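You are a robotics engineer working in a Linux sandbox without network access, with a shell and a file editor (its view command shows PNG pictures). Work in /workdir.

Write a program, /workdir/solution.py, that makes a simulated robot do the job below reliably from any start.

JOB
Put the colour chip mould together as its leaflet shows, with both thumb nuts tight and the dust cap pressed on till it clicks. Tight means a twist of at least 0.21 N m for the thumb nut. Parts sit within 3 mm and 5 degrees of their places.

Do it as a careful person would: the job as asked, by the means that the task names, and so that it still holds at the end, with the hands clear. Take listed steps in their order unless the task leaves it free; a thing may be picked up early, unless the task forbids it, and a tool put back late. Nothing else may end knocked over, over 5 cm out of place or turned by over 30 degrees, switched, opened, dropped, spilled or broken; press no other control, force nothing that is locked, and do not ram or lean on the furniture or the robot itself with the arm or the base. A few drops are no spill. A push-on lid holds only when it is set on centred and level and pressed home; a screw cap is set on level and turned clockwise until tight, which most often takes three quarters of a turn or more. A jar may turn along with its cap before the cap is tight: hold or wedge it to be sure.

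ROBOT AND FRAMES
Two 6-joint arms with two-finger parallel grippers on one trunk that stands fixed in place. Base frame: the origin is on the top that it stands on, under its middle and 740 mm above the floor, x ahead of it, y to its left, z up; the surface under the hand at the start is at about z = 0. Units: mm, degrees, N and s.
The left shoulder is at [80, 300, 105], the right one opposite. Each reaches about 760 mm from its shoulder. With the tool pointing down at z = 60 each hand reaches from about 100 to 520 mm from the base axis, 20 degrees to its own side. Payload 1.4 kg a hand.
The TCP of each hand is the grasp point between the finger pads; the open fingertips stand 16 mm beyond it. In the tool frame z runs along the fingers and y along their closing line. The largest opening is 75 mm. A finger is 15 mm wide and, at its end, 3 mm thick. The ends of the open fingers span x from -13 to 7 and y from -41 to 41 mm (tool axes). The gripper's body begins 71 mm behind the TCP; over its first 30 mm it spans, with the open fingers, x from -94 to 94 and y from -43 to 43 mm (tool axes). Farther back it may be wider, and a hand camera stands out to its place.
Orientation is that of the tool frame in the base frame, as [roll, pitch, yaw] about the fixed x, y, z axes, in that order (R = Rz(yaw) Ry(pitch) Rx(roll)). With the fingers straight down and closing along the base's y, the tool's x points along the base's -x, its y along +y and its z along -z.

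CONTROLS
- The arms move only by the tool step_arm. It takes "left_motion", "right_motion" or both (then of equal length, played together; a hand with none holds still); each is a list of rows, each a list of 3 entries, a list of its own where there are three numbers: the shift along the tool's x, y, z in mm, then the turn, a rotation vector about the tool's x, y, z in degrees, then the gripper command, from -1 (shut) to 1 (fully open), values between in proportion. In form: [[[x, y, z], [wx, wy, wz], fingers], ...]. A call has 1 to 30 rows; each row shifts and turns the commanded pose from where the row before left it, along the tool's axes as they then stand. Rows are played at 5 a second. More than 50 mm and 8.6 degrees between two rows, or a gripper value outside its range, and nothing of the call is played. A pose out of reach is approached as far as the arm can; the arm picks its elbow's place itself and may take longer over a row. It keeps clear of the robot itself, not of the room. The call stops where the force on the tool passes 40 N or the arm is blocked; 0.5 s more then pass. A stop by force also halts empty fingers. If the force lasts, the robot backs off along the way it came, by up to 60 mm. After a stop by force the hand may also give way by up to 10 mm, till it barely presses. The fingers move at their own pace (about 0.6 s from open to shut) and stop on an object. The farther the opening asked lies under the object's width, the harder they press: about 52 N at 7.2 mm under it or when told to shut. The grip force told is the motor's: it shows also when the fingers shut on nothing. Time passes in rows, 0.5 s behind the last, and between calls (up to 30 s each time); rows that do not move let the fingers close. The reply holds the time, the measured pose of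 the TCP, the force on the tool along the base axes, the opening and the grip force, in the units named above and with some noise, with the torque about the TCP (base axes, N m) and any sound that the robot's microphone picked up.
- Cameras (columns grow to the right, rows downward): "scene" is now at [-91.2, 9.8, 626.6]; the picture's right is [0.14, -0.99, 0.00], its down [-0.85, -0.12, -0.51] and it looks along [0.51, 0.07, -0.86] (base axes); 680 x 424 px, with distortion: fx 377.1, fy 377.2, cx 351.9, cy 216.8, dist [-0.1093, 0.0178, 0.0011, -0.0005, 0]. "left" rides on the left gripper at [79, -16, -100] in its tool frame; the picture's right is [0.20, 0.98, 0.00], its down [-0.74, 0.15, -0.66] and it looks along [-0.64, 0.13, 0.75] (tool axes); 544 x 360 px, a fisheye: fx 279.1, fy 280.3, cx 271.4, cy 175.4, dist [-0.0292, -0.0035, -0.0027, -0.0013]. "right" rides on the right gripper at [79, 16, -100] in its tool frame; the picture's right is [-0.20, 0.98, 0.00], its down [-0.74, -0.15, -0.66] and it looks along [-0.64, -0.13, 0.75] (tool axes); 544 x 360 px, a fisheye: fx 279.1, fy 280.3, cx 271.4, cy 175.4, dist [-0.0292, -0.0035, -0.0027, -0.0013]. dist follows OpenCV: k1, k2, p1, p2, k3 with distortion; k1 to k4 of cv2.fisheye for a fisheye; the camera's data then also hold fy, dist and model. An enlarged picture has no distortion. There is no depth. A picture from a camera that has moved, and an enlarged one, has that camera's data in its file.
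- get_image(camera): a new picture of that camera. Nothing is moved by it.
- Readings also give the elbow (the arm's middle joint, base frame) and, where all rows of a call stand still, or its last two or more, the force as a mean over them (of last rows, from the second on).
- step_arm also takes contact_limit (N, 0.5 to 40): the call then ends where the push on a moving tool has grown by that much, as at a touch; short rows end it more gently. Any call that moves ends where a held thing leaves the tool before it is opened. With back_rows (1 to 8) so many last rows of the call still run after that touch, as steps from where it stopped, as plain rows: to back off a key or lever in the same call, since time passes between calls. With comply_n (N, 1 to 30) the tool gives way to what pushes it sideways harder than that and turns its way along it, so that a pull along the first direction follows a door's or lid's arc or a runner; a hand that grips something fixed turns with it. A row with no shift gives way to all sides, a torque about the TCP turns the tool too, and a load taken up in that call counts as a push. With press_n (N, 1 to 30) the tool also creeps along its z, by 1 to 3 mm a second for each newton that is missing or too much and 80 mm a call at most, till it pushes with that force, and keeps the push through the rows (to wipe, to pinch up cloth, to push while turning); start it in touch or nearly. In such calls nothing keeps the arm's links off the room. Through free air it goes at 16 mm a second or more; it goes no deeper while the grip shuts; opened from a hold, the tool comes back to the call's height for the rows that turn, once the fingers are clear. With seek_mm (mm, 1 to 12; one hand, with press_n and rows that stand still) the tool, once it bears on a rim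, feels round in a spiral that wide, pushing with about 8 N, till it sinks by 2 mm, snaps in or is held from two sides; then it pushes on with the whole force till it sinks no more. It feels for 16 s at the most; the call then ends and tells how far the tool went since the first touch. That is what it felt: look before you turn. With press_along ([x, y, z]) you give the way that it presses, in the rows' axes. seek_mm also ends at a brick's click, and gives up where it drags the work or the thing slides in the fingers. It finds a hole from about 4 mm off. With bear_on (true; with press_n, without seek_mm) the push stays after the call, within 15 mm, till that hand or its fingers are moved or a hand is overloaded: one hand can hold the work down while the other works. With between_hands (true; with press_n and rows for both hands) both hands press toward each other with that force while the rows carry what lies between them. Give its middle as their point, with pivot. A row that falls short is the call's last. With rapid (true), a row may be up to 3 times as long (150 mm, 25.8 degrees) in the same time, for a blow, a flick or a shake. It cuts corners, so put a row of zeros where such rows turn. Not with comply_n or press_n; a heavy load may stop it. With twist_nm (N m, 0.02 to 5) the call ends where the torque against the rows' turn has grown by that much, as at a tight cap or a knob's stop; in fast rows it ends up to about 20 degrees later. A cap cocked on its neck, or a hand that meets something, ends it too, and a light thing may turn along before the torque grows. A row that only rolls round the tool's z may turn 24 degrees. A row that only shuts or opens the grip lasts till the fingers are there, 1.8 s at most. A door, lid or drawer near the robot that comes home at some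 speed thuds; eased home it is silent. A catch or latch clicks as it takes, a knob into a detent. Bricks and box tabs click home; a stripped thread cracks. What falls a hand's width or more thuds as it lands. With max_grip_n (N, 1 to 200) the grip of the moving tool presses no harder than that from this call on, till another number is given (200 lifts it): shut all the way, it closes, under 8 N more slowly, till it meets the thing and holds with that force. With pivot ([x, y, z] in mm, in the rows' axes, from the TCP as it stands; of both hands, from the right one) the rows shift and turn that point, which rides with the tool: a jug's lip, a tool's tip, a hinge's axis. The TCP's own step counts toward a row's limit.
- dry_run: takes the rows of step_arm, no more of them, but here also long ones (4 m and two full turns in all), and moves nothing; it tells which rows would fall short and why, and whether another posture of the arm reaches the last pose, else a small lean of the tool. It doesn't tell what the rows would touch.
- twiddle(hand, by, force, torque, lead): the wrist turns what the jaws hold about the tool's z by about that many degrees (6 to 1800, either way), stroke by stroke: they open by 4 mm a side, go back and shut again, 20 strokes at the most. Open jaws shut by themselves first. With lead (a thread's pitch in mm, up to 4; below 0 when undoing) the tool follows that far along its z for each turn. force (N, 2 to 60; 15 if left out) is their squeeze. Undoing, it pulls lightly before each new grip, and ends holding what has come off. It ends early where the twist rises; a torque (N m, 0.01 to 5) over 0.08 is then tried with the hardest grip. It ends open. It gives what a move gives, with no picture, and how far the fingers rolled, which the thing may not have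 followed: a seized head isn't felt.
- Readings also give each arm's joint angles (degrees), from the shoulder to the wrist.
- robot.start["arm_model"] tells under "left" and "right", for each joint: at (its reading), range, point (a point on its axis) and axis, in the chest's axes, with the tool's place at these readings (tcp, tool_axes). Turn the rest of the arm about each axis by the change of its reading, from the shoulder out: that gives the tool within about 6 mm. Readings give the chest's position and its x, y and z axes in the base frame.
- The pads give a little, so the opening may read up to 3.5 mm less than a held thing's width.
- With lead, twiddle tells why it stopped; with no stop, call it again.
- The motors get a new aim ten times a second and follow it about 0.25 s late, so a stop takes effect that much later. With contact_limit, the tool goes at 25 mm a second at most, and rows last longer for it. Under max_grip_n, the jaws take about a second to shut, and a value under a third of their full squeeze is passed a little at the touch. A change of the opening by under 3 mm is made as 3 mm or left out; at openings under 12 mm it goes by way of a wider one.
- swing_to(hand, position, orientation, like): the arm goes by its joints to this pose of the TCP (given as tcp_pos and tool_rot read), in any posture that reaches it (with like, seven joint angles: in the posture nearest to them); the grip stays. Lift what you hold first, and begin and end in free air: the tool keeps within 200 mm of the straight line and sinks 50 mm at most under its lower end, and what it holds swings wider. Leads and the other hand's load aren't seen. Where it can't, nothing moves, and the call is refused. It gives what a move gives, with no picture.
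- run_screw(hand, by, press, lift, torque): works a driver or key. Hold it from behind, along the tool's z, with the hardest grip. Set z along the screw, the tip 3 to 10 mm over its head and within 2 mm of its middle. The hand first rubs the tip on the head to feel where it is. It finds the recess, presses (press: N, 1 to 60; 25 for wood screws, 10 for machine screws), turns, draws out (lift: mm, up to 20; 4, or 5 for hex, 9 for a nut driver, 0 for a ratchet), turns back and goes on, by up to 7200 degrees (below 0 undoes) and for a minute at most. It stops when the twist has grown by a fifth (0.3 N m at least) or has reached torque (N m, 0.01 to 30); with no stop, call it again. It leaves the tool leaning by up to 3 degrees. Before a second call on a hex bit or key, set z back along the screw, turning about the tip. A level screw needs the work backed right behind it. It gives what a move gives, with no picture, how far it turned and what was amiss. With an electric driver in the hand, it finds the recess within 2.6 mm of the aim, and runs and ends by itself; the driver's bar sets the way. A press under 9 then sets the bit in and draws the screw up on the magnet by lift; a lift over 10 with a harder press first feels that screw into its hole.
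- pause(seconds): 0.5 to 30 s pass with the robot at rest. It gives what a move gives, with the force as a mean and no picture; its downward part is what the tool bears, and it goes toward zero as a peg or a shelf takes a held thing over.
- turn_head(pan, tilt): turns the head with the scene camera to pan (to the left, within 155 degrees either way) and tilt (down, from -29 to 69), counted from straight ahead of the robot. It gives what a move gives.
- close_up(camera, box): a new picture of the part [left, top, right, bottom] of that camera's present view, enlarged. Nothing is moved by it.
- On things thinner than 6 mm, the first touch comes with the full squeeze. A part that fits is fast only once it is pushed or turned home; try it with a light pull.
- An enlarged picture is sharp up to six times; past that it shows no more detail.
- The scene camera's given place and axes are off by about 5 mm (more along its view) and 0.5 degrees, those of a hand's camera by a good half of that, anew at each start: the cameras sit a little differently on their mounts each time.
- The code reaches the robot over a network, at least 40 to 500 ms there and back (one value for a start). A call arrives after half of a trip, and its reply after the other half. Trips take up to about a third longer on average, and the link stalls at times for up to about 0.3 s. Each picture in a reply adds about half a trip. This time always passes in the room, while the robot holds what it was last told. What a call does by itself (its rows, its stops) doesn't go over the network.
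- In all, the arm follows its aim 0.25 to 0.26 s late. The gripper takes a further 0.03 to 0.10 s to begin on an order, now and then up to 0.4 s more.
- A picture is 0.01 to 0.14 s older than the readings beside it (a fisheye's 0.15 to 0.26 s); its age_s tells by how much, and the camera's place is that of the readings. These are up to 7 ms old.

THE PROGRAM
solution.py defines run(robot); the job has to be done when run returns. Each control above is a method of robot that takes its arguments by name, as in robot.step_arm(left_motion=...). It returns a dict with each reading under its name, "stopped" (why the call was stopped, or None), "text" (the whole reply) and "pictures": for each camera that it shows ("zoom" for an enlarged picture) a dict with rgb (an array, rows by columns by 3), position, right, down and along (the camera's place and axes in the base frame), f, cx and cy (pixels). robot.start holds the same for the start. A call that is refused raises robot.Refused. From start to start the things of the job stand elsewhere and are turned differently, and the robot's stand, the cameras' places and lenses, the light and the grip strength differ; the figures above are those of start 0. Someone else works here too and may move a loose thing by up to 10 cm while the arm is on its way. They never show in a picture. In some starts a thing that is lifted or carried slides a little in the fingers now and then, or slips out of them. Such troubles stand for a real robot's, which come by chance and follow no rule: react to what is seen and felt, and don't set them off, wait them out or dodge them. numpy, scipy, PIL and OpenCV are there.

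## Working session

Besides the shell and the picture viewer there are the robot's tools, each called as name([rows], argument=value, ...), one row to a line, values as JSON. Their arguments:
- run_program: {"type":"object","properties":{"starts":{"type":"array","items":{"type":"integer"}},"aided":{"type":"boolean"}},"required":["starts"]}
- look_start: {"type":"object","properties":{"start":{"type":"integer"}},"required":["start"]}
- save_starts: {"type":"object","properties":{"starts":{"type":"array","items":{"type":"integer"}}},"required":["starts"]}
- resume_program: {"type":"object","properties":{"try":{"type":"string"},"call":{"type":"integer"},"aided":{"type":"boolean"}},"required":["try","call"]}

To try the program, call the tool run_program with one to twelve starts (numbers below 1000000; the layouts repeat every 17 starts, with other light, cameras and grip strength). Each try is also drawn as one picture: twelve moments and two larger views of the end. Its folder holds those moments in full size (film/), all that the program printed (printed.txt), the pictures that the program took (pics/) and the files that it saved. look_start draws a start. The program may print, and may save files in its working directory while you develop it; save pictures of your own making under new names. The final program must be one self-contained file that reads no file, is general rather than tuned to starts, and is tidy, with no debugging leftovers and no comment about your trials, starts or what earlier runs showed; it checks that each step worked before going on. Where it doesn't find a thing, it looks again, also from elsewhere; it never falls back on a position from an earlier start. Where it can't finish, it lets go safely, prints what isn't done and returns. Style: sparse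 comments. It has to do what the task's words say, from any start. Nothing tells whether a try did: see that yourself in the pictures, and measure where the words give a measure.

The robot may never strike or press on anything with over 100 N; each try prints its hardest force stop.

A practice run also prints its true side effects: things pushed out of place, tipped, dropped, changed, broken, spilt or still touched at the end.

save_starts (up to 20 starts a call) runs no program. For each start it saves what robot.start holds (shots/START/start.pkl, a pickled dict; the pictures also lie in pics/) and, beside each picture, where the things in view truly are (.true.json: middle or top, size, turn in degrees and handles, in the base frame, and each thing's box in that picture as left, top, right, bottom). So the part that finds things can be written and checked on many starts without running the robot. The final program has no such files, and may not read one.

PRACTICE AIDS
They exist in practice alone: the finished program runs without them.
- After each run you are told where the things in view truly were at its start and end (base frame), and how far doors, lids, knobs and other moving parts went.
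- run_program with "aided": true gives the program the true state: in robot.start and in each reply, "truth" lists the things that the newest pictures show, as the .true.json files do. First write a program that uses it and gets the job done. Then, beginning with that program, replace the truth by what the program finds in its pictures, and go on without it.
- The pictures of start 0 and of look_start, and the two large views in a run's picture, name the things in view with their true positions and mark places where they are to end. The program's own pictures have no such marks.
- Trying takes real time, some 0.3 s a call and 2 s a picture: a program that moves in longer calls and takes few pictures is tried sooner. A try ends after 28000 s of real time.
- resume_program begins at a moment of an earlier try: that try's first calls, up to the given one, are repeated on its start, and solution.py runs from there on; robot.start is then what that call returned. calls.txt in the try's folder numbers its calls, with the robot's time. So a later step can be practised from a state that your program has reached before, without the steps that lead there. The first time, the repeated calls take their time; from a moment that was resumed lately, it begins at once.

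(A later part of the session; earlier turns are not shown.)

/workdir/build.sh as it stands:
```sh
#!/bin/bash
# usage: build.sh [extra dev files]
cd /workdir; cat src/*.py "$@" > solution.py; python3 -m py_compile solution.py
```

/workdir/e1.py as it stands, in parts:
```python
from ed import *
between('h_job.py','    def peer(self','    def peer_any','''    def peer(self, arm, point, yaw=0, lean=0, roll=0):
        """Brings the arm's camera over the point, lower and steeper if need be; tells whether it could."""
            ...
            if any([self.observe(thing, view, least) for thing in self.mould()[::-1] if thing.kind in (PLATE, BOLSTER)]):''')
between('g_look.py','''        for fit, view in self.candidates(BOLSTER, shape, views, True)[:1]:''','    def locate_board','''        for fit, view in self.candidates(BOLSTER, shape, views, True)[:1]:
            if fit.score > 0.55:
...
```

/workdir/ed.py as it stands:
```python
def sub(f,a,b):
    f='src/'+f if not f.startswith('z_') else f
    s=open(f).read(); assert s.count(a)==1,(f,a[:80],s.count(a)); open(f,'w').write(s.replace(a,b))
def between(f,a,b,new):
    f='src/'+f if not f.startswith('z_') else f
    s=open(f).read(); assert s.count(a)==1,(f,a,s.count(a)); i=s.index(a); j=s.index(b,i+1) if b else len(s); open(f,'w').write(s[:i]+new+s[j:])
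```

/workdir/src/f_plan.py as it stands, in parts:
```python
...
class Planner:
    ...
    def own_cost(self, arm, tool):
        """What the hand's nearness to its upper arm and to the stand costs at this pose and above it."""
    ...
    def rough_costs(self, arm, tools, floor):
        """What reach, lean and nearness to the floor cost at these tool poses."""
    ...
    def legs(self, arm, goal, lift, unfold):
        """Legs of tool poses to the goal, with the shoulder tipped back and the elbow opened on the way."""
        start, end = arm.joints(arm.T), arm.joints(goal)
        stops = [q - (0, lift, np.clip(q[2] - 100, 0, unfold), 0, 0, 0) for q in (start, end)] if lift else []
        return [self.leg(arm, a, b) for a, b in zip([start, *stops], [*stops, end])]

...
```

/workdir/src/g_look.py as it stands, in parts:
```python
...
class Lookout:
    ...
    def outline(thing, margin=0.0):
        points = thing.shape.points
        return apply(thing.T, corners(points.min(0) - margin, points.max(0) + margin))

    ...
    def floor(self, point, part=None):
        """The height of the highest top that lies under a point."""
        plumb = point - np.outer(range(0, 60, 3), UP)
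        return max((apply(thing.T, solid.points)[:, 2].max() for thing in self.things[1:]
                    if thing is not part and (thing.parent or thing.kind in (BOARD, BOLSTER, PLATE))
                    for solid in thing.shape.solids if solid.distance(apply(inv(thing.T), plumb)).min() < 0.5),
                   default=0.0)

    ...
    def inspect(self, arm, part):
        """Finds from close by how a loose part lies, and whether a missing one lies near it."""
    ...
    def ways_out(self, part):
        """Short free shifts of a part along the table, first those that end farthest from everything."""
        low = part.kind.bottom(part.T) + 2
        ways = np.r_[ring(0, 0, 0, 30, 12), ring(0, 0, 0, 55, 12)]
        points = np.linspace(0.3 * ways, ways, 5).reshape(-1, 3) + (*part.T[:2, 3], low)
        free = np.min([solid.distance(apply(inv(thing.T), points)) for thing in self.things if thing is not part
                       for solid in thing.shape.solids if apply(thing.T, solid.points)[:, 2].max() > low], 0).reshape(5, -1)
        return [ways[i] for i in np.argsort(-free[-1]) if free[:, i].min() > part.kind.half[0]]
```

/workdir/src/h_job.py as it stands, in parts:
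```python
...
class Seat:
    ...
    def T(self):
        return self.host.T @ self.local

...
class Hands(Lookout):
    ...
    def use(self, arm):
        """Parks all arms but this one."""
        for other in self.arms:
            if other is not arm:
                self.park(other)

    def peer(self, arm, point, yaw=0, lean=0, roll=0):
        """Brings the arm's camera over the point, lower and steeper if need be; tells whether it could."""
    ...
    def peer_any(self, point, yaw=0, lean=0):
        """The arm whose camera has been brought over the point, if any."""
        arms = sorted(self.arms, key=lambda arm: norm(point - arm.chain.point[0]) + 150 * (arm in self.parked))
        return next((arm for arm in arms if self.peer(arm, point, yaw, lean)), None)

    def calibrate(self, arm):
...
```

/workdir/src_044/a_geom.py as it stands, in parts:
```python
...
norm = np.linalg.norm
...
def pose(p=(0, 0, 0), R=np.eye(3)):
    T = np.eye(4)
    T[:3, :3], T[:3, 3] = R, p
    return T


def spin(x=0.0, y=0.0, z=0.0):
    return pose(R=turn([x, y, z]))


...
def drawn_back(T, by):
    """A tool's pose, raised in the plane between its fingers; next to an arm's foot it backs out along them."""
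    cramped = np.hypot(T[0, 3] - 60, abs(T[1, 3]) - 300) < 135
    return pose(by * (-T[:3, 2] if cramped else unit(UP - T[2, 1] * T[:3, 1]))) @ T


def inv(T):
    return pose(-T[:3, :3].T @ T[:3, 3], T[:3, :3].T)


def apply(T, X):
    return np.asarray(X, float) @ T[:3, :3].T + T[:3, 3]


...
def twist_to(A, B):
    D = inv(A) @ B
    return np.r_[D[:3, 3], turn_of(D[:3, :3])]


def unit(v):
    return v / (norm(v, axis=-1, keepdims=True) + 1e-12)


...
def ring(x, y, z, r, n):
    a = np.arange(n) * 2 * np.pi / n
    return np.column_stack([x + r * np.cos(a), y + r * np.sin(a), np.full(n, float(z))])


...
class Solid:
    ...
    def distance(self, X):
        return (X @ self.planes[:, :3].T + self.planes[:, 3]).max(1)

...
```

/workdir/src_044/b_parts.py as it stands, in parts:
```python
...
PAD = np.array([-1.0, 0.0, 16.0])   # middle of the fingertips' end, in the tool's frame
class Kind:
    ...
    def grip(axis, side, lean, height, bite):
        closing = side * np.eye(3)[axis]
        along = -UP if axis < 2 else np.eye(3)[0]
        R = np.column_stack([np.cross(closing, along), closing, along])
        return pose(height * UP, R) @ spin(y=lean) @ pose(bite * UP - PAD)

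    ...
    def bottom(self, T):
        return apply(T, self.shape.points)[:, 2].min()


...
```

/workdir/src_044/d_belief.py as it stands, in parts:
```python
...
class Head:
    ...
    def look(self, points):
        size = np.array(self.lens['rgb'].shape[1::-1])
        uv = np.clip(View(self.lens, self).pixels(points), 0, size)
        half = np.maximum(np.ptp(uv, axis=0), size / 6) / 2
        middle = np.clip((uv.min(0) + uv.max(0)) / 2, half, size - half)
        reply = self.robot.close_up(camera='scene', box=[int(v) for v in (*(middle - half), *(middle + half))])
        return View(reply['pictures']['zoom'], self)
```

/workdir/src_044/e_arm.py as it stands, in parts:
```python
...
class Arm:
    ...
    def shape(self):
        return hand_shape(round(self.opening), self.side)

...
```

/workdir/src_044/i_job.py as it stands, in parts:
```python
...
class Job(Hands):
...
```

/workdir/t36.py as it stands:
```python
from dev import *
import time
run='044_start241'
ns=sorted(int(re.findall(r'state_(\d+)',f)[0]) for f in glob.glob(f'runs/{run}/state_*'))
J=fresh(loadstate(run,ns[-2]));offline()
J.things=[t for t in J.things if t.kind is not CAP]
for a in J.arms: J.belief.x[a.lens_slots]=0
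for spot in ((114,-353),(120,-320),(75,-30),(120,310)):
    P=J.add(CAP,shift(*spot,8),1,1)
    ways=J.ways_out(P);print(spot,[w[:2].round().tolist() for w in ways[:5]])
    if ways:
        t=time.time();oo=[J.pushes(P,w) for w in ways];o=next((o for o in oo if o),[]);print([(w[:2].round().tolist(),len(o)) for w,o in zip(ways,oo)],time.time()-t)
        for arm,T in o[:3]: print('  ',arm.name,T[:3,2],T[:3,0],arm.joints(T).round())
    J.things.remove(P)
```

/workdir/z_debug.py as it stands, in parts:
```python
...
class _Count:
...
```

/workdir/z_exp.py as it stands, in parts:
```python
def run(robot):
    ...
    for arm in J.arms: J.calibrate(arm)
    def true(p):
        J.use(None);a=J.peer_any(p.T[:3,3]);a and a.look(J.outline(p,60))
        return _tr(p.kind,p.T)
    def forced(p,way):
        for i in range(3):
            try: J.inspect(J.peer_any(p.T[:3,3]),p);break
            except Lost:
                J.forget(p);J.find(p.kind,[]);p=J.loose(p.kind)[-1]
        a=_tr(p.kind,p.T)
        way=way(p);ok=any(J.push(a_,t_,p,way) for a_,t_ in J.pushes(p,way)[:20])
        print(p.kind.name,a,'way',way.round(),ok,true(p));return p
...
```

```bash
cd /workdir; python3 - <<'E'
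from ed import *
between('g_look.py','        """Short free shifts of a part',None,'''        """Short free shifts of a part along the top that it lies on, first those that end farthest from everything."""
        foot = np.array([*part.T[:2, 3], part.kind.bottom(part.T) + 2])
        ways = np.r_[ring(0, 0, 0, 30, 12), ring(0, 0, 0, 55, 12)]
        points = (foot + np.linspace(0.3 * ways, ways, 5)).reshape(-1, 3)
        free = np.min([solid.distance(apply(inv(thing.T), points)).reshape(5, -1)
                       for thing in self.things if thing is not part
                       for solid in thing.shape.solids if apply(thing.T, solid.points)[:, 2].max() > foot[2]], 0)
        return [ways[i] for i in np.argsort(-free[-1]) if free[:, i].min() > part.kind.half[0]
                and self.floor(foot + ways[i] + part.kind.radius * unit(ways[i]), part) > foot[2] - 6]
''')
sub('z_exp.py','''    def true(p):
        J.use(None);a=J.peer_any(p.T[:3,3]);a and a.look(J.outline(p,60))''','''    def anyp(q):
        for yaw in (0,60,-60):
            if a:=J.peer_any(q,yaw): return a
    def true(p):
        J.use(None);a=anyp(p.T[:3,3]);a and a.look(J.outline(p,60))''')
sub('z_exp.py','J.inspect(J.peer_any(p.T[:3,3]),p)','J.inspect(anyp(p.T[:3,3]),p)')
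E
python3 t36.py | cut -c1-200 | grep -v "^  "; ./build.sh z_debug.py z_exp.py
```

```text
(114, -353) [[28.0, -48.0], [26.0, -15.0], [30.0, 0.0], [15.0, -26.0], [26.0, 15.0]]
[([28.0, -48.0], 3), ([26.0, -15.0], 9), ([30.0, 0.0], 23), ([15.0, -26.0], 4), ([26.0, 15.0], 33), ([15.0, 26.0], 37), ([28.0, 48.0], 22), ([48.0, -28.0], 8), ([48.0, 27.0], 23), ([-0.0, -30.0], 7), 
(120, -320) [[15.0, -26.0], [28.0, -48.0], [15.0, 26.0], [26.0, -15.0], [0.0, 55.0]]
[([15.0, -26.0], 8), ([28.0, -48.0], 5), ([15.0, 26.0], 11), ([26.0, -15.0], 0), ([0.0, 55.0], 5), ([-0.0, -30.0], 16), ([-0.0, -55.0], 7), ([0.0, 30.0], 12), ([26.0, 15.0], 8), ([28.0, 48.0], 8)] 8.8
(75, -30) [[28.0, -48.0], [-0.0, -55.0], [26.0, -15.0], [30.0, 0.0], [15.0, -26.0]]
[([28.0, -48.0], 60), ([-0.0, -55.0], 105), ([26.0, -15.0], 35), ([30.0, 0.0], 40), ([15.0, -26.0], 63), ([26.0, 15.0], 72), ([48.0, -28.0], 34), ([-0.0, -30.0], 108), ([-28.0, -48.0], 106), ([55.0, 0
(120, 310) [[15.0, 26.0], [15.0, -26.0], [28.0, 48.0], [0.0, 30.0], [0.0, 55.0]]
[([15.0, 26.0], 0), ([15.0, -26.0], 20), ([28.0, 48.0], 0), ([0.0, 30.0], 10), ([0.0, 55.0], 9), ([-0.0, -55.0], 18), ([26.0, 15.0], 0), ([26.0, -15.0], 8), ([28.0, -48.0], 19), ([-0.0, -30.0], 27), (
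```

run_program(starts=[258], aided=true)

```text
start 258: the program crashed; ended at 283 s after 157 calls; force stops 0; side effects: none; picture: runs/052_start258/film.png
truly, at the start (base frame, mm): mould bolster middle [146.0, 131.0, 40.0], turned -87.0 degrees; cavity insert middle [256.0, 157.0, 21.0], turned 105.0 degrees; guide pin middle [447.0, 168.0, 29.0], turned 105.0 degrees; core pin middle [448.0, 246.0, 23.0], turned -121.0 degrees; cavity insert middle [154.0, 288.0, 19.0], turned -31.0 degrees; guide pin middle [451.0, 139.0, 29.0], turned -62.0 degrees; core pin middle [486.0, -138.0, 12.0], turned -46.0 degrees; runner block middle [335.0, 312.0, 21.0], turned -177.0 degrees; top plate middle [390.0, -5.0, 23.0], turned -90.0 degrees; sprue bush middle [384.0, -264.0, 25.0], turned -136.0 degrees; locating ring middle [321.0, -260.0, 14.0], turned -174.0 degrees; dust cap middle [157.0, -280.0, 13.0], turned 10.0 degrees; thumb nut middle [461.0, -230.0, 17.0], turned 57.0 degrees; thumb nut middle [231.0, -268.0, 17.0], turned -32.0 degrees; orange t-shirt middle [353.0, 464.0, 32.0], its own corners (two of the hem, then the upper outer ends) [[393.0, 417.0, 2.0], [353.0, 481.0, 1.0], [372.0, 575.0, 7.0], [422.0, 495.0, 13.0]], the middle of its top edge [374.0, 584.0, 4.0], 19% lying open; folded orange t-shirt middle [281.0, -428.0, 31.0], turned -89.0 degrees
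truly, at the end (base frame, mm): mould bolster middle [146.0, 131.0, 40.0], turned -87.0 degrees; cavity insert middle [256.0, 157.0, 21.0], turned 105.0 degrees; guide pin middle [447.0, 168.0, 29.0], turned 105.0 degrees; core pin middle [448.0, 246.0, 23.0], turned -121.0 degrees; cavity insert middle [154.0, 288.0, 19.0], turned -31.0 degrees; guide pin middle [451.0, 139.0, 29.0], turned -62.0 degrees; core pin middle [486.0, -138.0, 12.0], turned -46.0 degrees; runner block middle [335.0, 312.0, 21.0], turned -177.0 degrees; top plate middle [390.0, -5.0, 23.0], turned -90.0 degrees; sprue bush middle [384.0, -264.0, 25.0], turned -136.0 degrees; locating ring middle [321.0, -260.0, 14.0], turned -174.0 degrees; dust cap middle [134.0, -343.0, 8.0], turned 23.0 degrees; thumb nut middle [461.0, -230.0, 17.0], turned 57.0 degrees; thumb nut middle [231.0, -268.0, 17.0], turned -32.0 degrees; folded orange t-shirt middle [281.0, -428.0, 31.0], turned -89.0 degrees; orange t-shirt middle [353.0, 464.0, 32.0], its own corners (two of the hem, then the upper outer ends) [[393.0, 417.0, 2.0], [353.0, 481.0, 1.0], [372.0, 575.0, 7.0], [422.0, 495.0, 13.0]], the middle of its top edge [374.0, 584.0, 4.0], 19% lying open
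dust cap TRUE [ 157 -280   13] t24 y10.0 way [-23. -31.   0.] True TRUE [ 141 -307    8] t0 y20.0
dust cap TRUE [ 141 -307    8] t0 y20.0 way [-12. -38.   0.] True TRUE [ 141 -307    8] t0 y20.0
Traceback (most recent call last):
  File "solution.py", line 2431, in run
    if norm(cap.T[:2,3]-goal)>3: cap=forced(cap,lambda p:np.array([*goal,0])-p.T[:3,3]*(1,1,0))
                                     ~~~~~~^^^^^^^^^^^^^^^^^^^^^^^^^^^^^^^^^^^^^^^^^^^^^^^^^^^^
  File "solution.py", line 2422, in forced
    try: J.inspect(anyp(p.T[:3,3]),p);break
         ~~~~~~~~~^^^^^^^^^^^^^^^^^^^
  File "solution.py", line 1330, in inspect
    view = arm.look(at + corners([-kind.radius - 25] * 3, [kind.radius + 25] * 3) * (1, 1, 0.3))
           ^^^^^^^^
AttributeError: 'NoneType' object has no attribute 'look'
```

```bash
cd /workdir; tail -40 runs/052_start258/log.txt | cut -c1-200; tail -50 runs/052_start258/calls.txt | cut -c1-220
```

```text
  141   o19 fingers score 0.90 seen 243 sur 12 d [-0.7 -0.4  1.1] [ 0.2 -0.2  0.1] at [199.7 140.8  99.6] 
  141   o20 bolster score 0.80 seen 1033 sur 6 d [-0.1  2.5 -2.9] [ 0.7 -0.5 -0.4] at [155.9 136.7  25.1] TRUE [146 131  40] t8 y-87.0
  142   grip left 15 -> 14.8 0.1
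  146   o21 fingers score 0.88 seen 100 sur 74 d [-1.3  1.1  0.8] [-0.2 -0.3  0.1] at [159.2 171.9 122.9] 
  146   o22 bolster score 0.91 seen 937 sur 9 d [-1.2 -1.7 -0.3] [-0.3  0.2 -0. ] at [154.8 134.   27.8] TRUE [146 131  40] t8 y-87.0
  147   grip left 55 -> 55.1 0.0
  151   o23 fingers score 0.86 seen 164 sur 4 d [ 0.1 -0.1 -0.3] [ 0.  -0.1  0.1] at [168.5 170.3 152.1] 
  151   o24 bolster score 0.77 seen 1005 sur 8 d [-0.1  1.5  0. ] [0.5 0.3 0. ] at [156.  137.2  28.1] TRUE [146 131  40] t8 y-87.0
  151 CAL left [-0.9 -0.1  0.1  1.   0.2 -1.   0.  -0.1 -0.  -0.1  0.   0.   0.   0.1  0.   0.8  0.5  0.6  8.1 -1.6 -0.7 -0.3 -0.6  0.   0.8  1.3  4.3 -0.5 -0.4  0. ]
  152   grip right 70 -> 69.9 0.0
  166   o25 fingers score 0.84 seen 181 sur 7 d [-3.  -0.3  1.2] [-0.6 -0.1 -0.3] at [154.4  65.7 140.8] 
  167   o26 bolster score 0.84 seen 826 sur 2 d [-13.3  10.4   8.1] [ 2.1 -0.4  0.6] at [142.7 145.9  36.3] TRUE [146 131  40] t8 y-87.0
  168   grip right 40 -> 39.9 0.0
  172   o27 fingers score 0.75 seen 189 sur 8 d [ 0.3 -0.9  0.7] [ 0.1 -0.1 -0.2] at [158.7  94.1 162.2] 
  172   o28 bolster score 0.78 seen 1017 sur 7 d [-1.8  0.9  1.2] [-0.3  0.2  0.1] at [153.8 136.4  29.3] TRUE [146 131  40] t8 y-87.0
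  173   grip right 15 -> 14.8 0.1
  177   o29 fingers score 0.78 seen 94 sur 69 d [-0.5 -1.9  0.3] [ 0.2 -0.  -0. ] at [151.4  77.7 122.8] 
  177   o30 bolster score 0.83 seen 808 sur 3 d [ 1.8 -0.1  0.7] [ 0.2 -0.1 -0.3] at [157.2 135.7  29. ] TRUE [146 131  40] t8 y-87.0
  178   grip right 55 -> 55.1 0.2
  182   o31 fingers score 0.89 seen 243 sur 4 d [-0.  -0.1  0.2] [-0.1  0.1  0. ] at [130.9  89.3 147.5] 
  183   o32 bolster score 0.82 seen 1069 sur 13 d [ 4.2 -1.9 -1.6] [-0.1 -0.5 -0.3] at [159.6 133.9  26.7] TRUE [146 131  40] t8 y-87.0
  183 CAL right [-0.4  0.2  0.6  1.  -0.2  0.4  0.2  0.  -0.1 -0.  -0.2  0.   0.   0.   0.   0.8  0.3  0.6 12.6  0.8  0.1  0.  -0.3 -0.  -3.9 -1.1  2.2 -0.4  0.5  0. ]
  188   o33 kit board score 0.92 seen 134 sur 2 d [-6.4 -3.1 -2.7] [-0.4  0.   0.5] at [317.7  17.   -2.7] 
  188   o34 dust cap score 0.75 seen 205 sur 1 d [-1.7 -2.3 -3. ] [-0.1  0.2 -0. ] at [ 163.2 -278.8   10.1] TRUE [ 157 -280   13] t24 y10.0
  189   o35 polish dust cap 0.75 [ 163.2 -278.8   10.1] axis [-4.  -0.   9.2] TRUE [ 157 -280   13] t24 y10.0
  189   o36 dust cap score 0.75 seen 205 sur 0 d [ 0.   0.  -3.2] [-0. -0. -0.] at [ 163.2 -278.8   10.1] TRUE [ 157 -280   13] t24 y10.0
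  199   grip left 0 -> 0.0 41.3
  208   o37 dust cap score 0.86 seen 169 sur 2 d [ 4.6  0.9 -1.6] [ 0.7 -0.3  0.4] at [ 167.8 -277.9    9.9] TRUE [ 157 -280   13] t24 y10.0
  210   go [ 184.9 -229.    44.1] miss [1.  0.3 0.4] [-0.2  0.2  0.1] lag [ 0.1 -1.8 -1.2]
  211   go [ 182.1 -244.9   24.9] miss [0.4 0.7 0.8] [ 0.1  0.  -0.2] lag [ 0.1 -1.8 -1.2]
  228   grip left 55.1 -> 55.5 0.1
  257   o38 kit board score 0.68 seen 103 sur 11 d [-4.9  8.5  1.5] [-0.3 -0.4  1.1] at [317.1  26.6   1.5] 
  257   o39 dust cap score 0.35 seen 176 sur 7 d [11.1  8.1 -4. ] [1.3 6.4 0.6] at [ 152.1 -301.3    8. ] TRUE [ 141 -307    8] t0 y20.0
  258   o40 polish dust cap 0.94 [ 144.8 -304.7    5.3] axis [ 0.  -0.1 10. ] TRUE [ 141 -307    8] t0 y20.0
  258   o41 dust cap score 0.95 seen 180 sur 2 d [ 0.6 -4.6 -2.7] [0.4 0.2 0. ] at [ 144.8 -304.7    5.3] TRUE [ 141 -307    8] t0 y20.0
  272   grip right 0 -> 0.0 40.4
  279   o42 dust cap score 0.87 seen 223 sur 3 d [ 0.3 -0.7 -1.6] [0.2 0.6 0.1] at [ 144.6 -302.7    6.3] TRUE [ 141 -307    8] t0 y20.0
  281   go [ 179.8 -278.1   36.4] miss [-0.5 -0.5  0.1] [-0.4  0.   0.3] lag [-1.   1.  -0.4]
  282   go [ 163.7 -278.1   17.3] miss [-0.  -0.5  0.3] [-0.4  0.1  0.2] lag [-1.   1.  -0.4]
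  295   grip right 55.1 -> 54.7 0.1
108 189.3 s step_arm
109 191.0 s step_arm
110 192.2 s step_arm
111 192.4 s dry_run
112 192.5 s dry_run
113 199.2 s step_arm
114 204.2 s step_arm
115 204.3 s close_up
116 204.6 s dry_run
117 206.4 s step_arm
118 213.0 s step_arm
119 217.8 s step_arm
120 219.4 s step_arm
121 219.6 s dry_run
122 219.8 s dry_run
123 226.4 s step_arm
124 231.4 s step_arm
125 231.6 s close_up
126 234.2 s dry_run
127 236.1 s step_arm
128 242.7 s step_arm
129 247.7 s step_arm
130 249.4 s step_arm
131 250.6 s step_arm
132 250.7 s dry_run
133 250.9 s dry_run
134 252.3 s step_arm
135 258.7 s step_arm
136 259.9 s step_arm
137 260.0 s close_up
138 261.4 s step_arm
139 262.5 s step_arm
140 264.1 s step_arm
141 268.9 s step_arm
142 269.2 s dry_run
143 270.8 s step_arm
144 277.4 s step_arm
145 278.2 s step_arm
146 280.1 s step_arm
147 281.5 s step_arm
148 281.7 s dry_run
149 281.8 s dry_run
150 281.9 s dry_run
151 282.1 s dry_run
152 282.2 s dry_run
153 282.4 s dry_run
154 282.5 s dry_run
155 282.6 s dry_run
156 282.8 s dry_run
157 282.9 s dry_run
```

```bash
cd /workdir; python3 - <<'E'
from ed import *
sub('h_job.py','''        """The arm whose camera has been brought over the point, if any."""
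        arms = sorted(self.arms, key=lambda arm: norm(point - arm.chain.point[0]) + 150 * (arm in self.parked))
        return next((arm for arm in arms if self.peer(arm, point, yaw, lean)), None)
''','''        """The arm, if any, whose camera has been brought over the point, or else a little nearer to the board."""
        arms = sorted(self.arms, key=lambda arm: norm(point - arm.chain.point[0]) + 150 * (arm in self.parked))
        inward = unit((self.board.T[:3, 3] - point) * (1, 1, 0))
        return next((arm for aside, arm in product((0, 45, 90), arms)
                     if self.peer(arm, point + aside * inward, yaw, lean)), None)
''')
E
grep -n "def unit" -A4 src/a_geom.py; ./build.sh z_debug.py z_exp.py
```

```text
73:def unit(v):
74-    return v / (norm(v, axis=-1, keepdims=True) + 1e-12)
75-
76-
77-def angle(a, b):
```

run_program(starts=[258], aided=true)

```text
start 258: the program ran to its end; ended at 3179 s after 6431 calls; force stops 0; side effects: none; picture: runs/053_start258/film.png
truly, at the start (base frame, mm): mould bolster middle [146.0, 131.0, 40.0], turned -87.0 degrees; cavity insert middle [256.0, 157.0, 21.0], turned 105.0 degrees; guide pin middle [447.0, 168.0, 29.0], turned 105.0 degrees; core pin middle [448.0, 246.0, 23.0], turned -121.0 degrees; cavity insert middle [154.0, 288.0, 19.0], turned -31.0 degrees; guide pin middle [451.0, 139.0, 29.0], turned -62.0 degrees; core pin middle [486.0, -138.0, 12.0], turned -46.0 degrees; runner block middle [335.0, 312.0, 21.0], turned -177.0 degrees; top plate middle [390.0, -5.0, 23.0], turned -90.0 degrees; sprue bush middle [384.0, -264.0, 25.0], turned -136.0 degrees; locating ring middle [321.0, -260.0, 14.0], turned -174.0 degrees; dust cap middle [157.0, -280.0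, 13.0], turned 10.0 degrees; thumb nut middle [461.0, -230.0, 17.0], turned 57.0 degrees; thumb nut middle [231.0, -268.0, 17.0], turned -32.0 degrees; orange t-shirt middle [353.0, 464.0, 32.0], its own corners (two of the hem, then the upper outer ends) [[393.0, 417.0, 2.0], [353.0, 481.0, 1.0], [372.0, 575.0, 7.0], [422.0, 495.0, 13.0]], the middle of its top edge [374.0, 584.0, 4.0], 19% lying open; folded orange t-shirt middle [281.0, -428.0, 31.0], turned -89.0 degrees
truly, at the end (base frame, mm): mould bolster middle [146.0, 131.0, 40.0], turned -87.0 degrees; cavity insert middle [256.0, 157.0, 21.0], turned 105.0 degrees; guide pin middle [447.0, 168.0, 29.0], turned 105.0 degrees; core pin middle [448.0, 246.0, 23.0], turned -121.0 degrees; cavity insert middle [154.0, 288.0, 19.0], turned -31.0 degrees; guide pin middle [451.0, 139.0, 29.0], turned -62.0 degrees; core pin middle [486.0, -138.0, 12.0], turned -46.0 degrees; runner block middle [335.0, 312.0, 21.0], turned -177.0 degrees; top plate middle [390.0, -5.0, 23.0], turned -90.0 degrees; sprue bush middle [384.0, -264.0, 25.0], turned -136.0 degrees; locating ring middle [321.0, -260.0, 14.0], turned -174.0 degrees; dust cap middle [110.0, -348.0, 8.0], turned 15.0 degrees; thumb nut middle [461.0, -230.0, 17.0], turned 57.0 degrees; thumb nut middle [231.0, -268.0, 17.0], turned -32.0 degrees; orange t-shirt middle [353.0, 464.0, 32.0], its own corners (two of the hem, then the upper outer ends) [[393.0, 417.0, 2.0], [353.0, 481.0, 1.0], [372.0, 575.0, 7.0], [422.0, 495.0, 13.0]], the middle of its top edge [374.0, 584.0, 4.0], 19% lying open; folded orange t-shirt middle [281.0, -428.0, 31.0], turned -89.0 degrees
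dust cap TRUE [ 157 -280   13] t24 y10.0 way [-22. -30.   0.] True TRUE [ 142 -304    8] t0 y19.0
dust cap TRUE [ 142 -304    8] t0 y19.0 way [-13. -40.   0.] True TRUE [ 135 -343    8] t0 y25.0
dust cap TRUE [ 135 -343    8] t0 y25.0 way [-29. -13.   0.] True TRUE [ 110 -348    8] t0 y15.0
trouble the dust cap is not where it was TRUE [ 110 -348    8] t0 y15.0
trouble the dust cap is not where it was TRUE [ 110 -348    8] t0 y15.0
trouble the dust cap is not where it was TRUE [ 110 -348    8] t0 y15.0
trouble the dust cap is not where it was TRUE [ 110 -348    8] t0 y15.0
trouble the dust cap is not where it was TRUE [ 110 -348    8] t0 y15.0
trouble the dust cap is not where it was TRUE [ 110 -348    8] t0 y15.0
```

```bash
cd /workdir; grep -n "plan\|grip\|TROUBLE" runs/053_start258/log.txt | tail -70 | cut -c1-200; grep -c dry_run runs/053_start258/calls.txt
```

```text
783: 3093 plan dust cap right cost 77.8 from [ 172.3 -340.5   19.8] z [-0.6 -5.  -8.7] to [218.6 -45.7  27.8] z [-3.5  3.5 -8.7] seat None [34, 42]
784: 3094   grip right 0 -> 0.0 40.8
785: 3095   grip right 46.4 -> 46.4 0.0
786: 3096   grip right 0 -> 0.0 38.8
787: 3097   grip right 46.4 -> 46.4 0.1
788: 3098   grip right 0 -> 0.0 40.8
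789: 3099   grip right 46.4 -> 46.4 0.1
790: 3100   grip right 0 -> 0.0 40.4
791: 3101   grip right 46.4 -> 46.4 0.1
792: 3102   grip right 0 -> 0.0 40.5
793: 3103   grip right 46.4 -> 46.4 0.1
794: 3104   grip right 0 -> 0.0 41.3
795: 3105   grip right 46.4 -> 46.7 0.1
796: 3105   grip right 0 -> 0.0 39.1
797: 3107   grip right 46.7 -> 46.4 0.0
798: 3107   grip right 0 -> 0.0 40.8
799: 3108   grip right 46.4 -> 46.4 0.0
800: 3109   grip right 0 -> 0.0 41.0
801: 3110   grip right 46.4 -> 46.4 0.1
802: 3111   grip right 0 -> 0.0 41.2
803: 3112   grip right 46.4 -> 46.4 0.2
804: 3113   grip right 0 -> 0.0 40.8
805: 3114   grip right 46.4 -> 46.4 0.1
806: 3115   grip right 0 -> 0.0 41.1
807: 3116   grip right 46.4 -> 46.4 0.0
808: 3117   grip right 0 -> 0.0 36.3
809: 3118   grip right 46.4 -> 46.4 0.1
810: 3119   grip right 0 -> 0.0 40.8
811: 3120   grip right 46.4 -> 46.4 0.0
812: 3121   grip right 0 -> 0.0 40.8
813: 3122   grip right 46.4 -> 46.4 0.0
814: 3126 plan dust cap right cost 50.8 from [ 165.7 -316.7   20.8] z [-1.6 -2.1 -9.7] to [147.7 134.3 100.8] z [-0.9  1.2 -9.9] seat 0 [42, 42]
815: 3127   grip right 0 -> 0.0 40.9
816: 3128   grip right 46.4 -> 46.4 0.1
817: 3129   grip right 0 -> 0.0 40.6
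818: 3130   grip right 46.4 -> 46.4 0.0
819: 3130   grip right 0 -> 0.0 40.9
820: 3132   grip right 46.4 -> 46.4 0.0
821: 3132   grip right 0 -> 0.0 40.5
822: 3133   grip right 46.4 -> 46.4 0.1
823: 3134   grip right 0 -> 0.0 37.3
824: 3135   grip right 46.4 -> 46.4 0.1
825: 3136   grip right 0 -> 0.0 41.0
826: 3137   grip right 46.4 -> 46.4 0.1
827: 3138   grip right 0 -> 0.0 40.4
828: 3139   grip right 46.4 -> 46.4 0.1
829: 3140   grip right 0 -> 0.0 40.9
830: 3141   grip right 46.4 -> 46.4 0.1
831: 3142   grip right 0 -> 0.0 40.7
832: 3143   grip right 46.4 -> 46.4 0.0
833: 3144   grip right 0 -> 0.0 41.5
834: 3145   grip right 46.4 -> 46.4 0.1
835: 3146   grip right 0 -> 0.0 38.8
836: 3147   grip right 46.4 -> 46.4 0.0
837: 3148   grip right 0 -> 0.0 40.3
838: 3149   grip right 46.4 -> 46.4 0.2
839: 3149   grip right 0 -> 0.0 41.1
840: 3150   grip right 46.4 -> 46.4 0.0
841: 3151   grip right 0 -> 0.0 39.5
842: 3152   grip right 46.4 -> 46.4 0.0
843: 3153   grip right 0 -> 0.0 40.7
844: 3154   grip right 46.4 -> 46.4 0.0
845: 3155   grip right 0 -> 0.0 38.7
846: 3156   grip right 46.4 -> 46.4 0.1
847: 3157   grip right 0 -> 0.0 39.8
848: 3158   grip right 46.4 -> 46.4 0.0
849: 3167 plan NONE dust cap [ 116.6 -316.1    8. ] [-0.  0. 10.]
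850: 3175 TROUBLE the dust cap is not where it was call 6422 in ['run', 'approach']
851: 3176   grip left 75 -> 74.9 0.1
854: 3177   grip left 75 -> 74.9 0.1
5400
```

```bash
cd /workdir; grep -v "grip" runs/053_start258/log.txt | sed -n 45,110p | cut -c1-190; ls runs/053_start258 | head -30; sed -n 1,12p src/b_parts.py; grep -n "def stand_shape" -A14 src/b_parts.py; grep -n "def hand_shape" -A22 src/b_parts.py
```

```text
  189   o33 kit board score 0.92 seen 135 sur 3 d [-6.7 -3.9 -2.1] [-0.5 -0.5  0.5] at [317.2  16.   -2.1] 
  189   o34 dust cap score 0.76 seen 211 sur 1 d [-3.3 -3.  -2.5] [0.  0.6 0. ] at [ 161.8 -279.6   10.6] TRUE [ 157 -280   13] t24 y10.0
  190   o35 polish dust cap 0.76 [ 161.8 -279.6   10.6] axis [-3.9 -0.   9.2] TRUE [ 157 -280   13] t24 y10.0
  190   o36 dust cap score 0.76 seen 209 sur 0 d [ 0.   0.  -2.7] [-0.  0. -0.] at [ 161.8 -279.6   10.5] TRUE [ 157 -280   13] t24 y10.0
  211   o37 dust cap score 0.87 seen 168 sur 4 d [ 7.   1.7 -1.8] [ 0.7 -0.8  0.4] at [ 168.8 -277.9    9.9] TRUE [ 157 -280   13] t24 y10.0
  212   go [ 183.7 -229.2   44.1] miss [-0.1  0.3  0.7] [0.1 0.1 0. ] lag [ 0.8 -1.8 -1.2]
  213   go [ 180.9 -245.1   24.9] miss [0.1 0.3 0.5] [ 0.1  0.  -0.3] lag [ 0.8 -1.8 -1.2]
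  262   o38 kit board score 0.76 seen 103 sur 9 d [-4.7  8.2  0.7] [-0.2 -0.2  1. ] at [316.4  25.8   0.7] 
  262   o39 dust cap score 0.94 seen 181 sur 25 d [ 4.3  7.  -6.3] [-0.3 23.6  0.1] at [ 145.9 -302.2    5.6] TRUE [ 142 -304    8] t0 y19.0
  262   o40 polish dust cap 0.94 [ 145.9 -302.2    5.6] axis [ 0.  -0.1 10. ] TRUE [ 142 -304    8] t0 y19.0
  262   o41 dust cap score 0.94 seen 180 sur 1 d [ 0.6 -3.9 -2.4] [0.3 0.3 0. ] at [ 145.9 -302.2    5.6] TRUE [ 142 -304    8] t0 y19.0
  285   o42 dust cap score 0.87 seen 223 sur 4 d [ 0.2  0.1 -1.8] [0.3 0.7 0.1] at [ 145.6 -299.7    6.1] TRUE [ 142 -304    8] t0 y19.0
  286   go [ 181.3 -275.4   36.4] miss [ 0.7 -1.1  1.5] [-0.   0.2  0. ] lag [0. 0. 0.]
  288   go [ 165.2 -275.4   17.3] miss [ 0.3 -1.1  2.1] [-0.1  0.3  0.1] lag [0. 0. 0.]
  330   o43 kit board score 0.77 seen 63 sur 4 d [ 1.2 -3.7 -0.5] [ 0.1  0.1 -0.5] at [319.8  17.8  -0.5] 
  330   o44 dust cap score 0.95 seen 172 sur 2 d [ 9.9 -1.  -0.6] [-0.  -0.2  0. ] at [ 142.8 -341.2    7.2] TRUE [ 135 -343    8] t0 y25.0
  331   o45 polish dust cap 0.95 [ 142.8 -341.2    7.2] axis [ 0. -0. 10.] TRUE [ 135 -343    8] t0 y25.0
  331   o46 dust cap score 0.95 seen 173 sur 0 d [ 0.1 -1.6 -0.8] [0.2 0.2 0. ] at [ 142.8 -341.2    7.2] TRUE [ 135 -343    8] t0 y25.0
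  352   o47 dust cap score 0.85 seen 228 sur 3 d [-3.9  0.6  0.1] [-0.   0.5 -0.1] at [ 138.9 -339.7    8.1] TRUE [ 135 -343    8] t0 y25.0
  353   go [ 182.3 -323.8   42.4] miss [-0.  -0.6  1.7] [-0.1  0.1 -0. ] lag [0. 0. 0.]
  355   go [ 172.3 -327.4   19.7] miss [-0.5 -0.1  3. ] [-0.1  0.1 -0.2] lag [0. 0. 0.]
  403   o48 polish dust cap 0.83 [ 115.7 -349.2    5. ] axis [ 0.1  0.  10. ] TRUE [ 110 -348    8] t0 y15.0
  403   o49 dust cap score 0.83 seen 179 sur 1 d [-0.2 -5.1 -2.8] [ 0.1  0.2 -0. ] at [ 115.7 -348.9    5.2] TRUE [ 110 -348    8] t0 y15.0
  414 plan NONE dust cap [ 115.9 -346.8    7.9] [ 0.  0. 10.]
  434 plan NONE dust cap [ 115.9 -346.8    7.9] [ 0.  0. 10.]
  443   o50 dust cap score 0.94 seen 174 sur 1 d [ 0.4  0.7 -0.5] [0.2 0.1 0. ] at [ 116.3 -346.1    7.4] TRUE [ 110 -348    8] t0 y15.0
  444   o51 polish dust cap 0.94 [ 116.3 -346.1    7.4] axis [ 0. -0. 10.] TRUE [ 110 -348    8] t0 y15.0
  444   o52 dust cap score 0.94 seen 173 sur 0 d [ 0.  -1.1 -0.6] [0.1 0.2 0. ] at [ 116.3 -346.1    7.4] TRUE [ 110 -348    8] t0 y15.0
  454 plan NONE dust cap [ 116.4 -345.6    8. ] [ 0. -0. 10.]
  474 plan NONE dust cap [ 116.4 -345.6    8. ] [ 0. -0. 10.]
  479   o53 dust cap score 0.90 seen 110 sur 0 d [-1.   0.5 -0.7] [-0.5 -0.  -0. ] at [ 115.4 -345.1    7.3] TRUE [ 110 -348    8] t0 y15.0
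  479   o54 polish dust cap 0.90 [ 115.4 -345.1    7.2] axis [ 0.   0.1 10. ] TRUE [ 110 -348    8] t0 y15.0
  480   o55 dust cap score 0.91 seen 110 sur 0 d [-0.2  0.  -0.7] [-0.2  0.1  0. ] at [ 115.4 -345.1    7.3] TRUE [ 110 -348    8] t0 y15.0
  490 plan NONE dust cap [ 115.6 -345.     8. ] [ 0.  0. 10.]
  504 plan NONE dust cap [ 115.6 -345.     8. ] [ 0.  0. 10.]
  514   o56 dust cap score 0.89 seen 181 sur 1 d [-1.   2.1 -1.9] [ 1.1  0.6 -0. ] at [ 114.6 -342.9    6.1] TRUE [ 110 -348    8] t0 y15.0
  515   o57 polish dust cap 0.90 [ 114.6 -342.8    6.1] axis [ 0.1 -0.2 10. ] TRUE [ 110 -348    8] t0 y15.0
  515   o58 dust cap score 0.90 seen 180 sur 5 d [-1.1 -2.9 -2. ] [0.8 0.6 0. ] at [ 114.6 -342.9    6. ] TRUE [ 110 -348    8] t0 y15.0
  525 plan NONE dust cap [ 115.4 -342.5    8. ] [ 0.1 -0.1 10. ]
  544 plan NONE dust cap [ 115.4 -342.5    8. ] [ 0.1 -0.1 10. ]
  553   o59 dust cap score 0.93 seen 172 sur 1 d [ 1.3 -3.6  0.1] [-0.4 -0.3  0. ] at [ 116.7 -346.1    8.1] TRUE [ 110 -348    8] t0 y15.0
  554   o60 polish dust cap 0.93 [ 116.7 -346.1    8.1] axis [ 0. -0. 10.] TRUE [ 110 -348    8] t0 y15.0
  554   o61 dust cap score 0.93 seen 173 sur 0 d [-0.   0.2  0.1] [0.1 0.  0. ] at [ 116.7 -346.1    8.1] TRUE [ 110 -348    8] t0 y15.0
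  566 plan NONE dust cap [ 116.7 -346.4    8. ] [ 0. -0. 10.]
  587 plan NONE dust cap [ 116.7 -346.4    8. ] [ 0. -0. 10.]
  596   o62 dust cap score 0.94 seen 173 sur 0 d [0.2 0.6 0.1] [ 0. -0.  0.] at [ 116.9 -345.8    8.1] TRUE [ 110 -348    8] t0 y15.0
  597   o63 polish dust cap 0.94 [ 116.9 -345.8    8.1] axis [ 0. -0. 10.] TRUE [ 110 -348    8] t0 y15.0
  597   o64 dust cap score 0.94 seen 172 sur 0 d [-0.   0.1  0.1] [0.1 0.  0. ] at [ 116.9 -345.8    8.1] TRUE [ 110 -348    8] t0 y15.0
  607 plan NONE dust cap [ 116.9 -346.     8. ] [ 0. -0. 10.]
  626 plan NONE dust cap [ 116.9 -346.     8. ] [ 0. -0. 10.]
  638 plan dust cap right cost 69.7 from [ 145.7 -367.5   18.9] z [-2.4  5.6 -7.9] to [219.6 -46.7  26.9] z [-4.3  4.3 -7.9] seat None [42, 42]
  660 plan dust cap right cost 86.0 from [ 150.1 -343.5   20.4] z [-3.  -2.4 -9.2] to [277.2  45.6  28.4] z [-2.7  2.7 -9.2] seat None [42, 42]
  703 plan NONE dust cap [ 131.9 -320.     8. ] [ 0. -0. 10.]
  718 plan NONE dust cap [ 142.9 -331.     8. ] [ 0. -0. 10.]
  725 plan NONE dust cap [ 144.4 -298.4    8. ] [ 0. -0. 10.]
  728 plan dust cap right cost 32.9 from [ 164.9 -375.9   20.8] z [-0.4  2.6 -9.7] to [147.3 133.8 100.9] z [-0.9  1.2 -9.9] seat 0 [37, 42]
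  751 plan dust cap right cost 85.0 from [ 121.3 -381.6   18.9] z [-3.8  4.8 -7.9] to [219.6 -46.7  26.9] z [-4.3  4.3 -7.9] seat None [42, 42]
  770 plan dust cap right cost 44.4 from [ 117.6 -401.1   21. ] z [-1.3  0.2 -9.9] to [145.8 134.6 100.9] z [  0.3   0.6 -10. ] seat 0 [42, 42]
  780 plan NONE dust cap [ 171.9 -346.     8. ] [ 0. -0. 10.]
  785 plan dust cap right cost 50.7 from [ 166.  -316.6   20.8] z [-1.5 -2.1 -9.7] to [147.3 133.8 100.9] z [-0.9  1.2 -9.9] seat 0 [42, 42]
  824 plan NONE dust cap [ 116.9 -316.     8. ] [ 0. -0. 10.]
  833 TROUBLE the dust cap is not where it was call 1170 in ['run', 'approach']
  861   o65 polish dust cap 0.78 [ 115.9 -351.     5.1] axis [-0.   0.1 10. ] TRUE [ 110 -348    8] t0 y15.0
  861   o66 dust cap score 0.78 seen 175 sur 1 d [-0.1 -5.3 -2.7] [-0. -0. -0.] at [ 115.9 -350.4    5.3] TRUE [ 110 -348    8] t0 y15.0
  874 plan NONE dust cap [ 116.  -347.7    7.9] [-0.  0. 10.]
  896 plan NONE dust cap [ 116.  -347.7    7.9] [-0.  0. 10.]
calls.txt
film
film.png
log.txt
o001.jpg
o002.jpg
o003.jpg
o004.jpg
o005.jpg
o006.jpg
o007.jpg
o008.jpg
o009.jpg
o010.jpg
o011.jpg
o012.jpg
o013.jpg
o014.jpg
o015.jpg
o016.jpg
o017.jpg
o018.jpg
o019.jpg
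o020.jpg
o021.jpg
o022.jpg
o023.jpg
o024.jpg
o025.jpg
o026.jpg
# ---------------------------------------------------------------- the kit

BOARD_TOP = 8.0
LEAFLET_FOOT = 180.0   # from the board's middle
PAD = np.array([-1.0, 0.0, 16.0])   # middle of the fingertips' end, in the tool's frame


class Kind:
    """A kind of thing, with the turns that leave it alike, the ways it may lie and the ways to grip it.

    A grip pinches the part at a height on its axis, with the fingertips a bite beyond that point.
    """
78:def stand_shape():
79-    """The head's pole and the feet of the arms."""
80-    shape = Shape(4.0).lathe([(42, 60, 0), (42, 300, 0)]).lathe([(54, 0, 0), (42, 60, 0)])
81-    for y in (-300, 300):
82-        shape.lathe([(42, 0, 0), (42, 55, 0), (60, 80, 0), (60, 140, 0)], 60, y)
83-        shape.solids.append(block((24, y - 100, 0), (96, y + 100, 3)))
84-    return shape
85-
86-
87-def bolster_shape():
88-    shape = Shape(2.0).box(95, 38, -22, 0, 0.3).frame(47.1, 21.8, 0)
89-    for k in (-1, 1):
90-        shape.circle(6.6, 0, 58 * k, -16 * k).lathe([(4, 0, 0), (4, 45.3, 0.3), (3, 46.3, 1)], 80 * k)
91-    return shape
92-
152:def hand_shape(opening, side):
153-    """The hand in the tool's frame: two fingers, the body, the wrist and the camera."""
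154-    z = np.array([16, 14.5, 7, 0, -6, -12, -30, -50, -70])
155-    front = np.array([5.2, 6.6, 7.2, 7.2, 7.3, 7.3, 9.2, 9.9, 11])
156-    back = np.array([-5, -6.9, -13.7, -19.4, -23, -27.9, -42.5, -53.4, -80])
157-    outer = opening / 2 + np.array([0, 2, 3, 4.2, 5.2, 6.1, 12.2, 20.1, 21])
158-    inner = opening / 2 + 0.04 * np.maximum(0, -6 - z)
159-    shape = Shape(1.0)
160-    for k in (-1, 1):
161-        shape.path(np.c_[front, k * outer, z][:-1])
162-        if opening > 30:
163-            shape.path(np.r_[[(front[0], k * inner[0], z[0])], np.c_[back, k * inner, z][:-1]])
164-        for part in (slice(0, 6), slice(5, 9)):
165-            shape.solids.append(Solid(np.vstack([np.c_[x, k * y, z][part] for x in (front, back)
166-                                                 for y in (inner, outer)])))
167-    shape.solids += [block((-108, -46, -110), (18, 46, -66)), block((-85, -40, -205), (-3, 40, -110)),
168-                     block((0, -16 * side - 20, -135), (99, -16 * side + 20, -82))]
169-    return shape
170-
171-
```

```bash
cd /workdir; cp z_exp.py z_exp_push.py; cat > z_exp.py <<'E'


def run(robot):
    robot=_Count(robot);J=Job(robot)
    J.use(None);arm=J.arms[1];J.belief.x[arm.lens_slots]=0
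    arm.grip(0);P=J.planner;why=Counter()
    def ask(T):
        way=sum(P.legs(arm,drawn_back(T,45),12,25),[])[::-1]
        aims=[arm.aim,*map(arm.reading,[*way[::len(way)//29+1][::-1],T])]
        rows=[[*twist_to(a,b).reshape(2,3).tolist(),-1] for a,b in zip(aims,aims[1:])]
        t=robot.dry_run(right_motion=rows)['text']
        if 'short' in t: why[__import__('re').sub(r'[-\d.]+','#',t)[:260]]+=1
        return 'short' not in t
    for z in (5,12):
      for y in (-300,-320,-345,-370,-400):
        out='z%d y%d:'%(z,y)
        for x in (98,104,110,116,124):
            tools=np.array([pose((x,y,z))@spin(z=h)@spin(y=180-l)@spin(z=r)@pose(-PAD) for h,l,r in product(range(0,360,20),(10,25,40,55),range(0,360,30))])
            c=P.rough_costs(arm,tools,0);idx=np.flatnonzero(np.isfinite(c))
            o=sorted((c[i]+P.own_cost(arm,tools[i]),i) for i in idx);o=[i for k,i in o if np.isfinite(k)]
            o=o[:6]+o[6::max(1,len(o)//8)][:8]
            ok=[i for i in o if ask(tools[i])]
            out+='  x%d %d/%d %s'%(x,len(ok),len(o),(tools[ok[0]][:3,2]*10).round().astype(int) if ok else '')
        print(out)
    for k,v in why.most_common(4): print(v,k)
E
./build.sh z_debug.py z_exp.py
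```

```text
(no output)
```

run_program(starts=[258], aided=true)

```text
start 258: the program ran to its end; ended at 122 s after 703 calls; force stops 0; side effects: none; picture: runs/054_start258/film.png
truly, at the start (base frame, mm): mould bolster middle [146.0, 131.0, 40.0], turned -87.0 degrees; cavity insert middle [256.0, 157.0, 21.0], turned 105.0 degrees; guide pin middle [447.0, 168.0, 29.0], turned 105.0 degrees; core pin middle [448.0, 246.0, 23.0], turned -121.0 degrees; cavity insert middle [154.0, 288.0, 19.0], turned -31.0 degrees; guide pin middle [451.0, 139.0, 29.0], turned -62.0 degrees; core pin middle [486.0, -138.0, 12.0], turned -46.0 degrees; runner block middle [335.0, 312.0, 21.0], turned -177.0 degrees; top plate middle [390.0, -5.0, 23.0], turned -90.0 degrees; sprue bush middle [384.0, -264.0, 25.0], turned -136.0 degrees; locating ring middle [321.0, -260.0, 14.0], turned -174.0 degrees; dust cap middle [157.0, -280.0, 13.0], turned 10.0 degrees; thumb nut middle [461.0, -230.0, 17.0], turned 57.0 degrees; thumb nut middle [231.0, -268.0, 17.0], turned -32.0 degrees; orange t-shirt middle [353.0, 464.0, 32.0], its own corners (two of the hem, then the upper outer ends) [[393.0, 417.0, 2.0], [353.0, 481.0, 1.0], [372.0, 575.0, 7.0], [422.0, 495.0, 13.0]], the middle of its top edge [374.0, 584.0, 4.0], 19% lying open; folded orange t-shirt middle [281.0, -428.0, 31.0], turned -89.0 degrees
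truly, at the end (base frame, mm): mould bolster middle [146.0, 131.0, 40.0], turned -87.0 degrees; cavity insert middle [256.0, 157.0, 21.0], turned 105.0 degrees; guide pin middle [447.0, 168.0, 29.0], turned 105.0 degrees; core pin middle [448.0, 246.0, 23.0], turned -121.0 degrees; cavity insert middle [154.0, 288.0, 19.0], turned -31.0 degrees; guide pin middle [451.0, 139.0, 29.0], turned -62.0 degrees; core pin middle [486.0, -138.0, 12.0], turned -46.0 degrees; runner block middle [335.0, 312.0, 21.0], turned -177.0 degrees; top plate middle [390.0, -5.0, 23.0], turned -90.0 degrees; sprue bush middle [384.0, -264.0, 25.0], turned -136.0 degrees; locating ring middle [321.0, -260.0, 14.0], turned -174.0 degrees; dust cap middle [157.0, -280.0, 13.0], turned 10.0 degrees; thumb nut middle [461.0, -230.0, 17.0], turned 57.0 degrees; thumb nut middle [231.0, -268.0, 17.0], turned -32.0 degrees; orange t-shirt middle [353.0, 464.0, 32.0], its own corners (two of the hem, then the upper outer ends) [[393.0, 417.0, 2.0], [353.0, 481.0, 1.0], [372.0, 575.0, 7.0], [422.0, 495.0, 13.0]], the middle of its top edge [374.0, 584.0, 4.0], 19% lying open; folded orange t-shirt middle [281.0, -428.0, 31.0], turned -89.0 degrees
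z5 y-300:  x98 0/14   x104 3/14 [-6  2 -8]  x110 6/14 [-4  0 -9]  x116 8/14 [-4  0 -9]  x124 9/14 [-4  0 -9]
z5 y-320:  x98 1/12 [-5  4 -8]  x104 4/13 [-4  1 -9]  x110 6/14 [-4  1 -9]  x116 7/14 [-4  1 -9]  x124 7/14 [-4  1 -9]
z5 y-345:  x98 1/14 [-5  4 -8]  x104 5/14 [-3  3 -9]  x110 6/14 [-3  3 -9]  x116 9/14 [-3  3 -9]  x124 9/14 [-3  3 -9]
z5 y-370:  x98 3/14 [-3  3 -9]  x104 8/14 [-2  4 -9]  x110 8/14 [-2  4 -9]  x116 8/14 [-2  4 -9]  x124 11/14 [-4  1 -9]
z5 y-400:  x98 10/14 [-3  3 -9]  x104 10/14 [-3  3 -9]  x110 12/14 [-4  1 -9]  x116 11/14 [ 1  4 -9]  x124 11/14 [-4  1 -9]
z12 y-300:  x98 1/12 [-6  2 -8]  x104 7/14 [-3 -6 -8]  x110 8/14 [-3 -6 -8]  x116 8/14 [-5 -4 -8]  x124 10/14 [-5 -4 -8]
z12 y-320:  x98 4/13 [-6 -2 -8]  x104 7/14 [-6 -2 -8]  x110 9/14 [-6 -2 -8]  x116 9/14 [-6 -2 -8]  x124 7/14 [-6 -2 -8]
z12 y-345:  x98 4/14 [-6  0 -8]  x104 7/14 [-6  0 -8]  x110 8/14 [-6  0 -8]  x116 9/14 [-6  0 -8]  x124 8/14 [-6  0 -8]
z12 y-370:  x98 3/14 [-6  2 -8]  x104 5/14 [-6  2 -8]  x110 9/14 [-6  2 -8]  x116 8/14 [-2  4 -9]  x124 9/14 [-2  4 -9]
z12 y-400:  x98 9/14 [-3  3 -9]  x104 12/14 [-3  3 -9]  x110 12/14 [-2  4 -9]  x116 12/14 [-2  4 -9]  x124 14/14 [-4  1 -9]
200 right hand would fall short: row # (row #: the arm would meet the robot's body; short by # mm and # degrees; no clear posture reaches the last pose from here; it does with the tool turned by [#, #, #] degrees about the base axes)
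33 right hand would fall short: row #, # (row #: the arm would meet the robot's body; short by # mm and # degrees; no clear posture reaches the last pose from here; it does with the tool turned by [#, #, #] degrees about the base axes)
26 right hand would fall short: row #, #, # (row #: the arm would meet the robot's body; short by # mm and # degrees; no clear posture reaches the last pose from here)
23 right hand would fall short: row #, # (row #: the arm would meet the robot's body; short by # mm and # degrees; no clear posture reaches the last pose from here)
```

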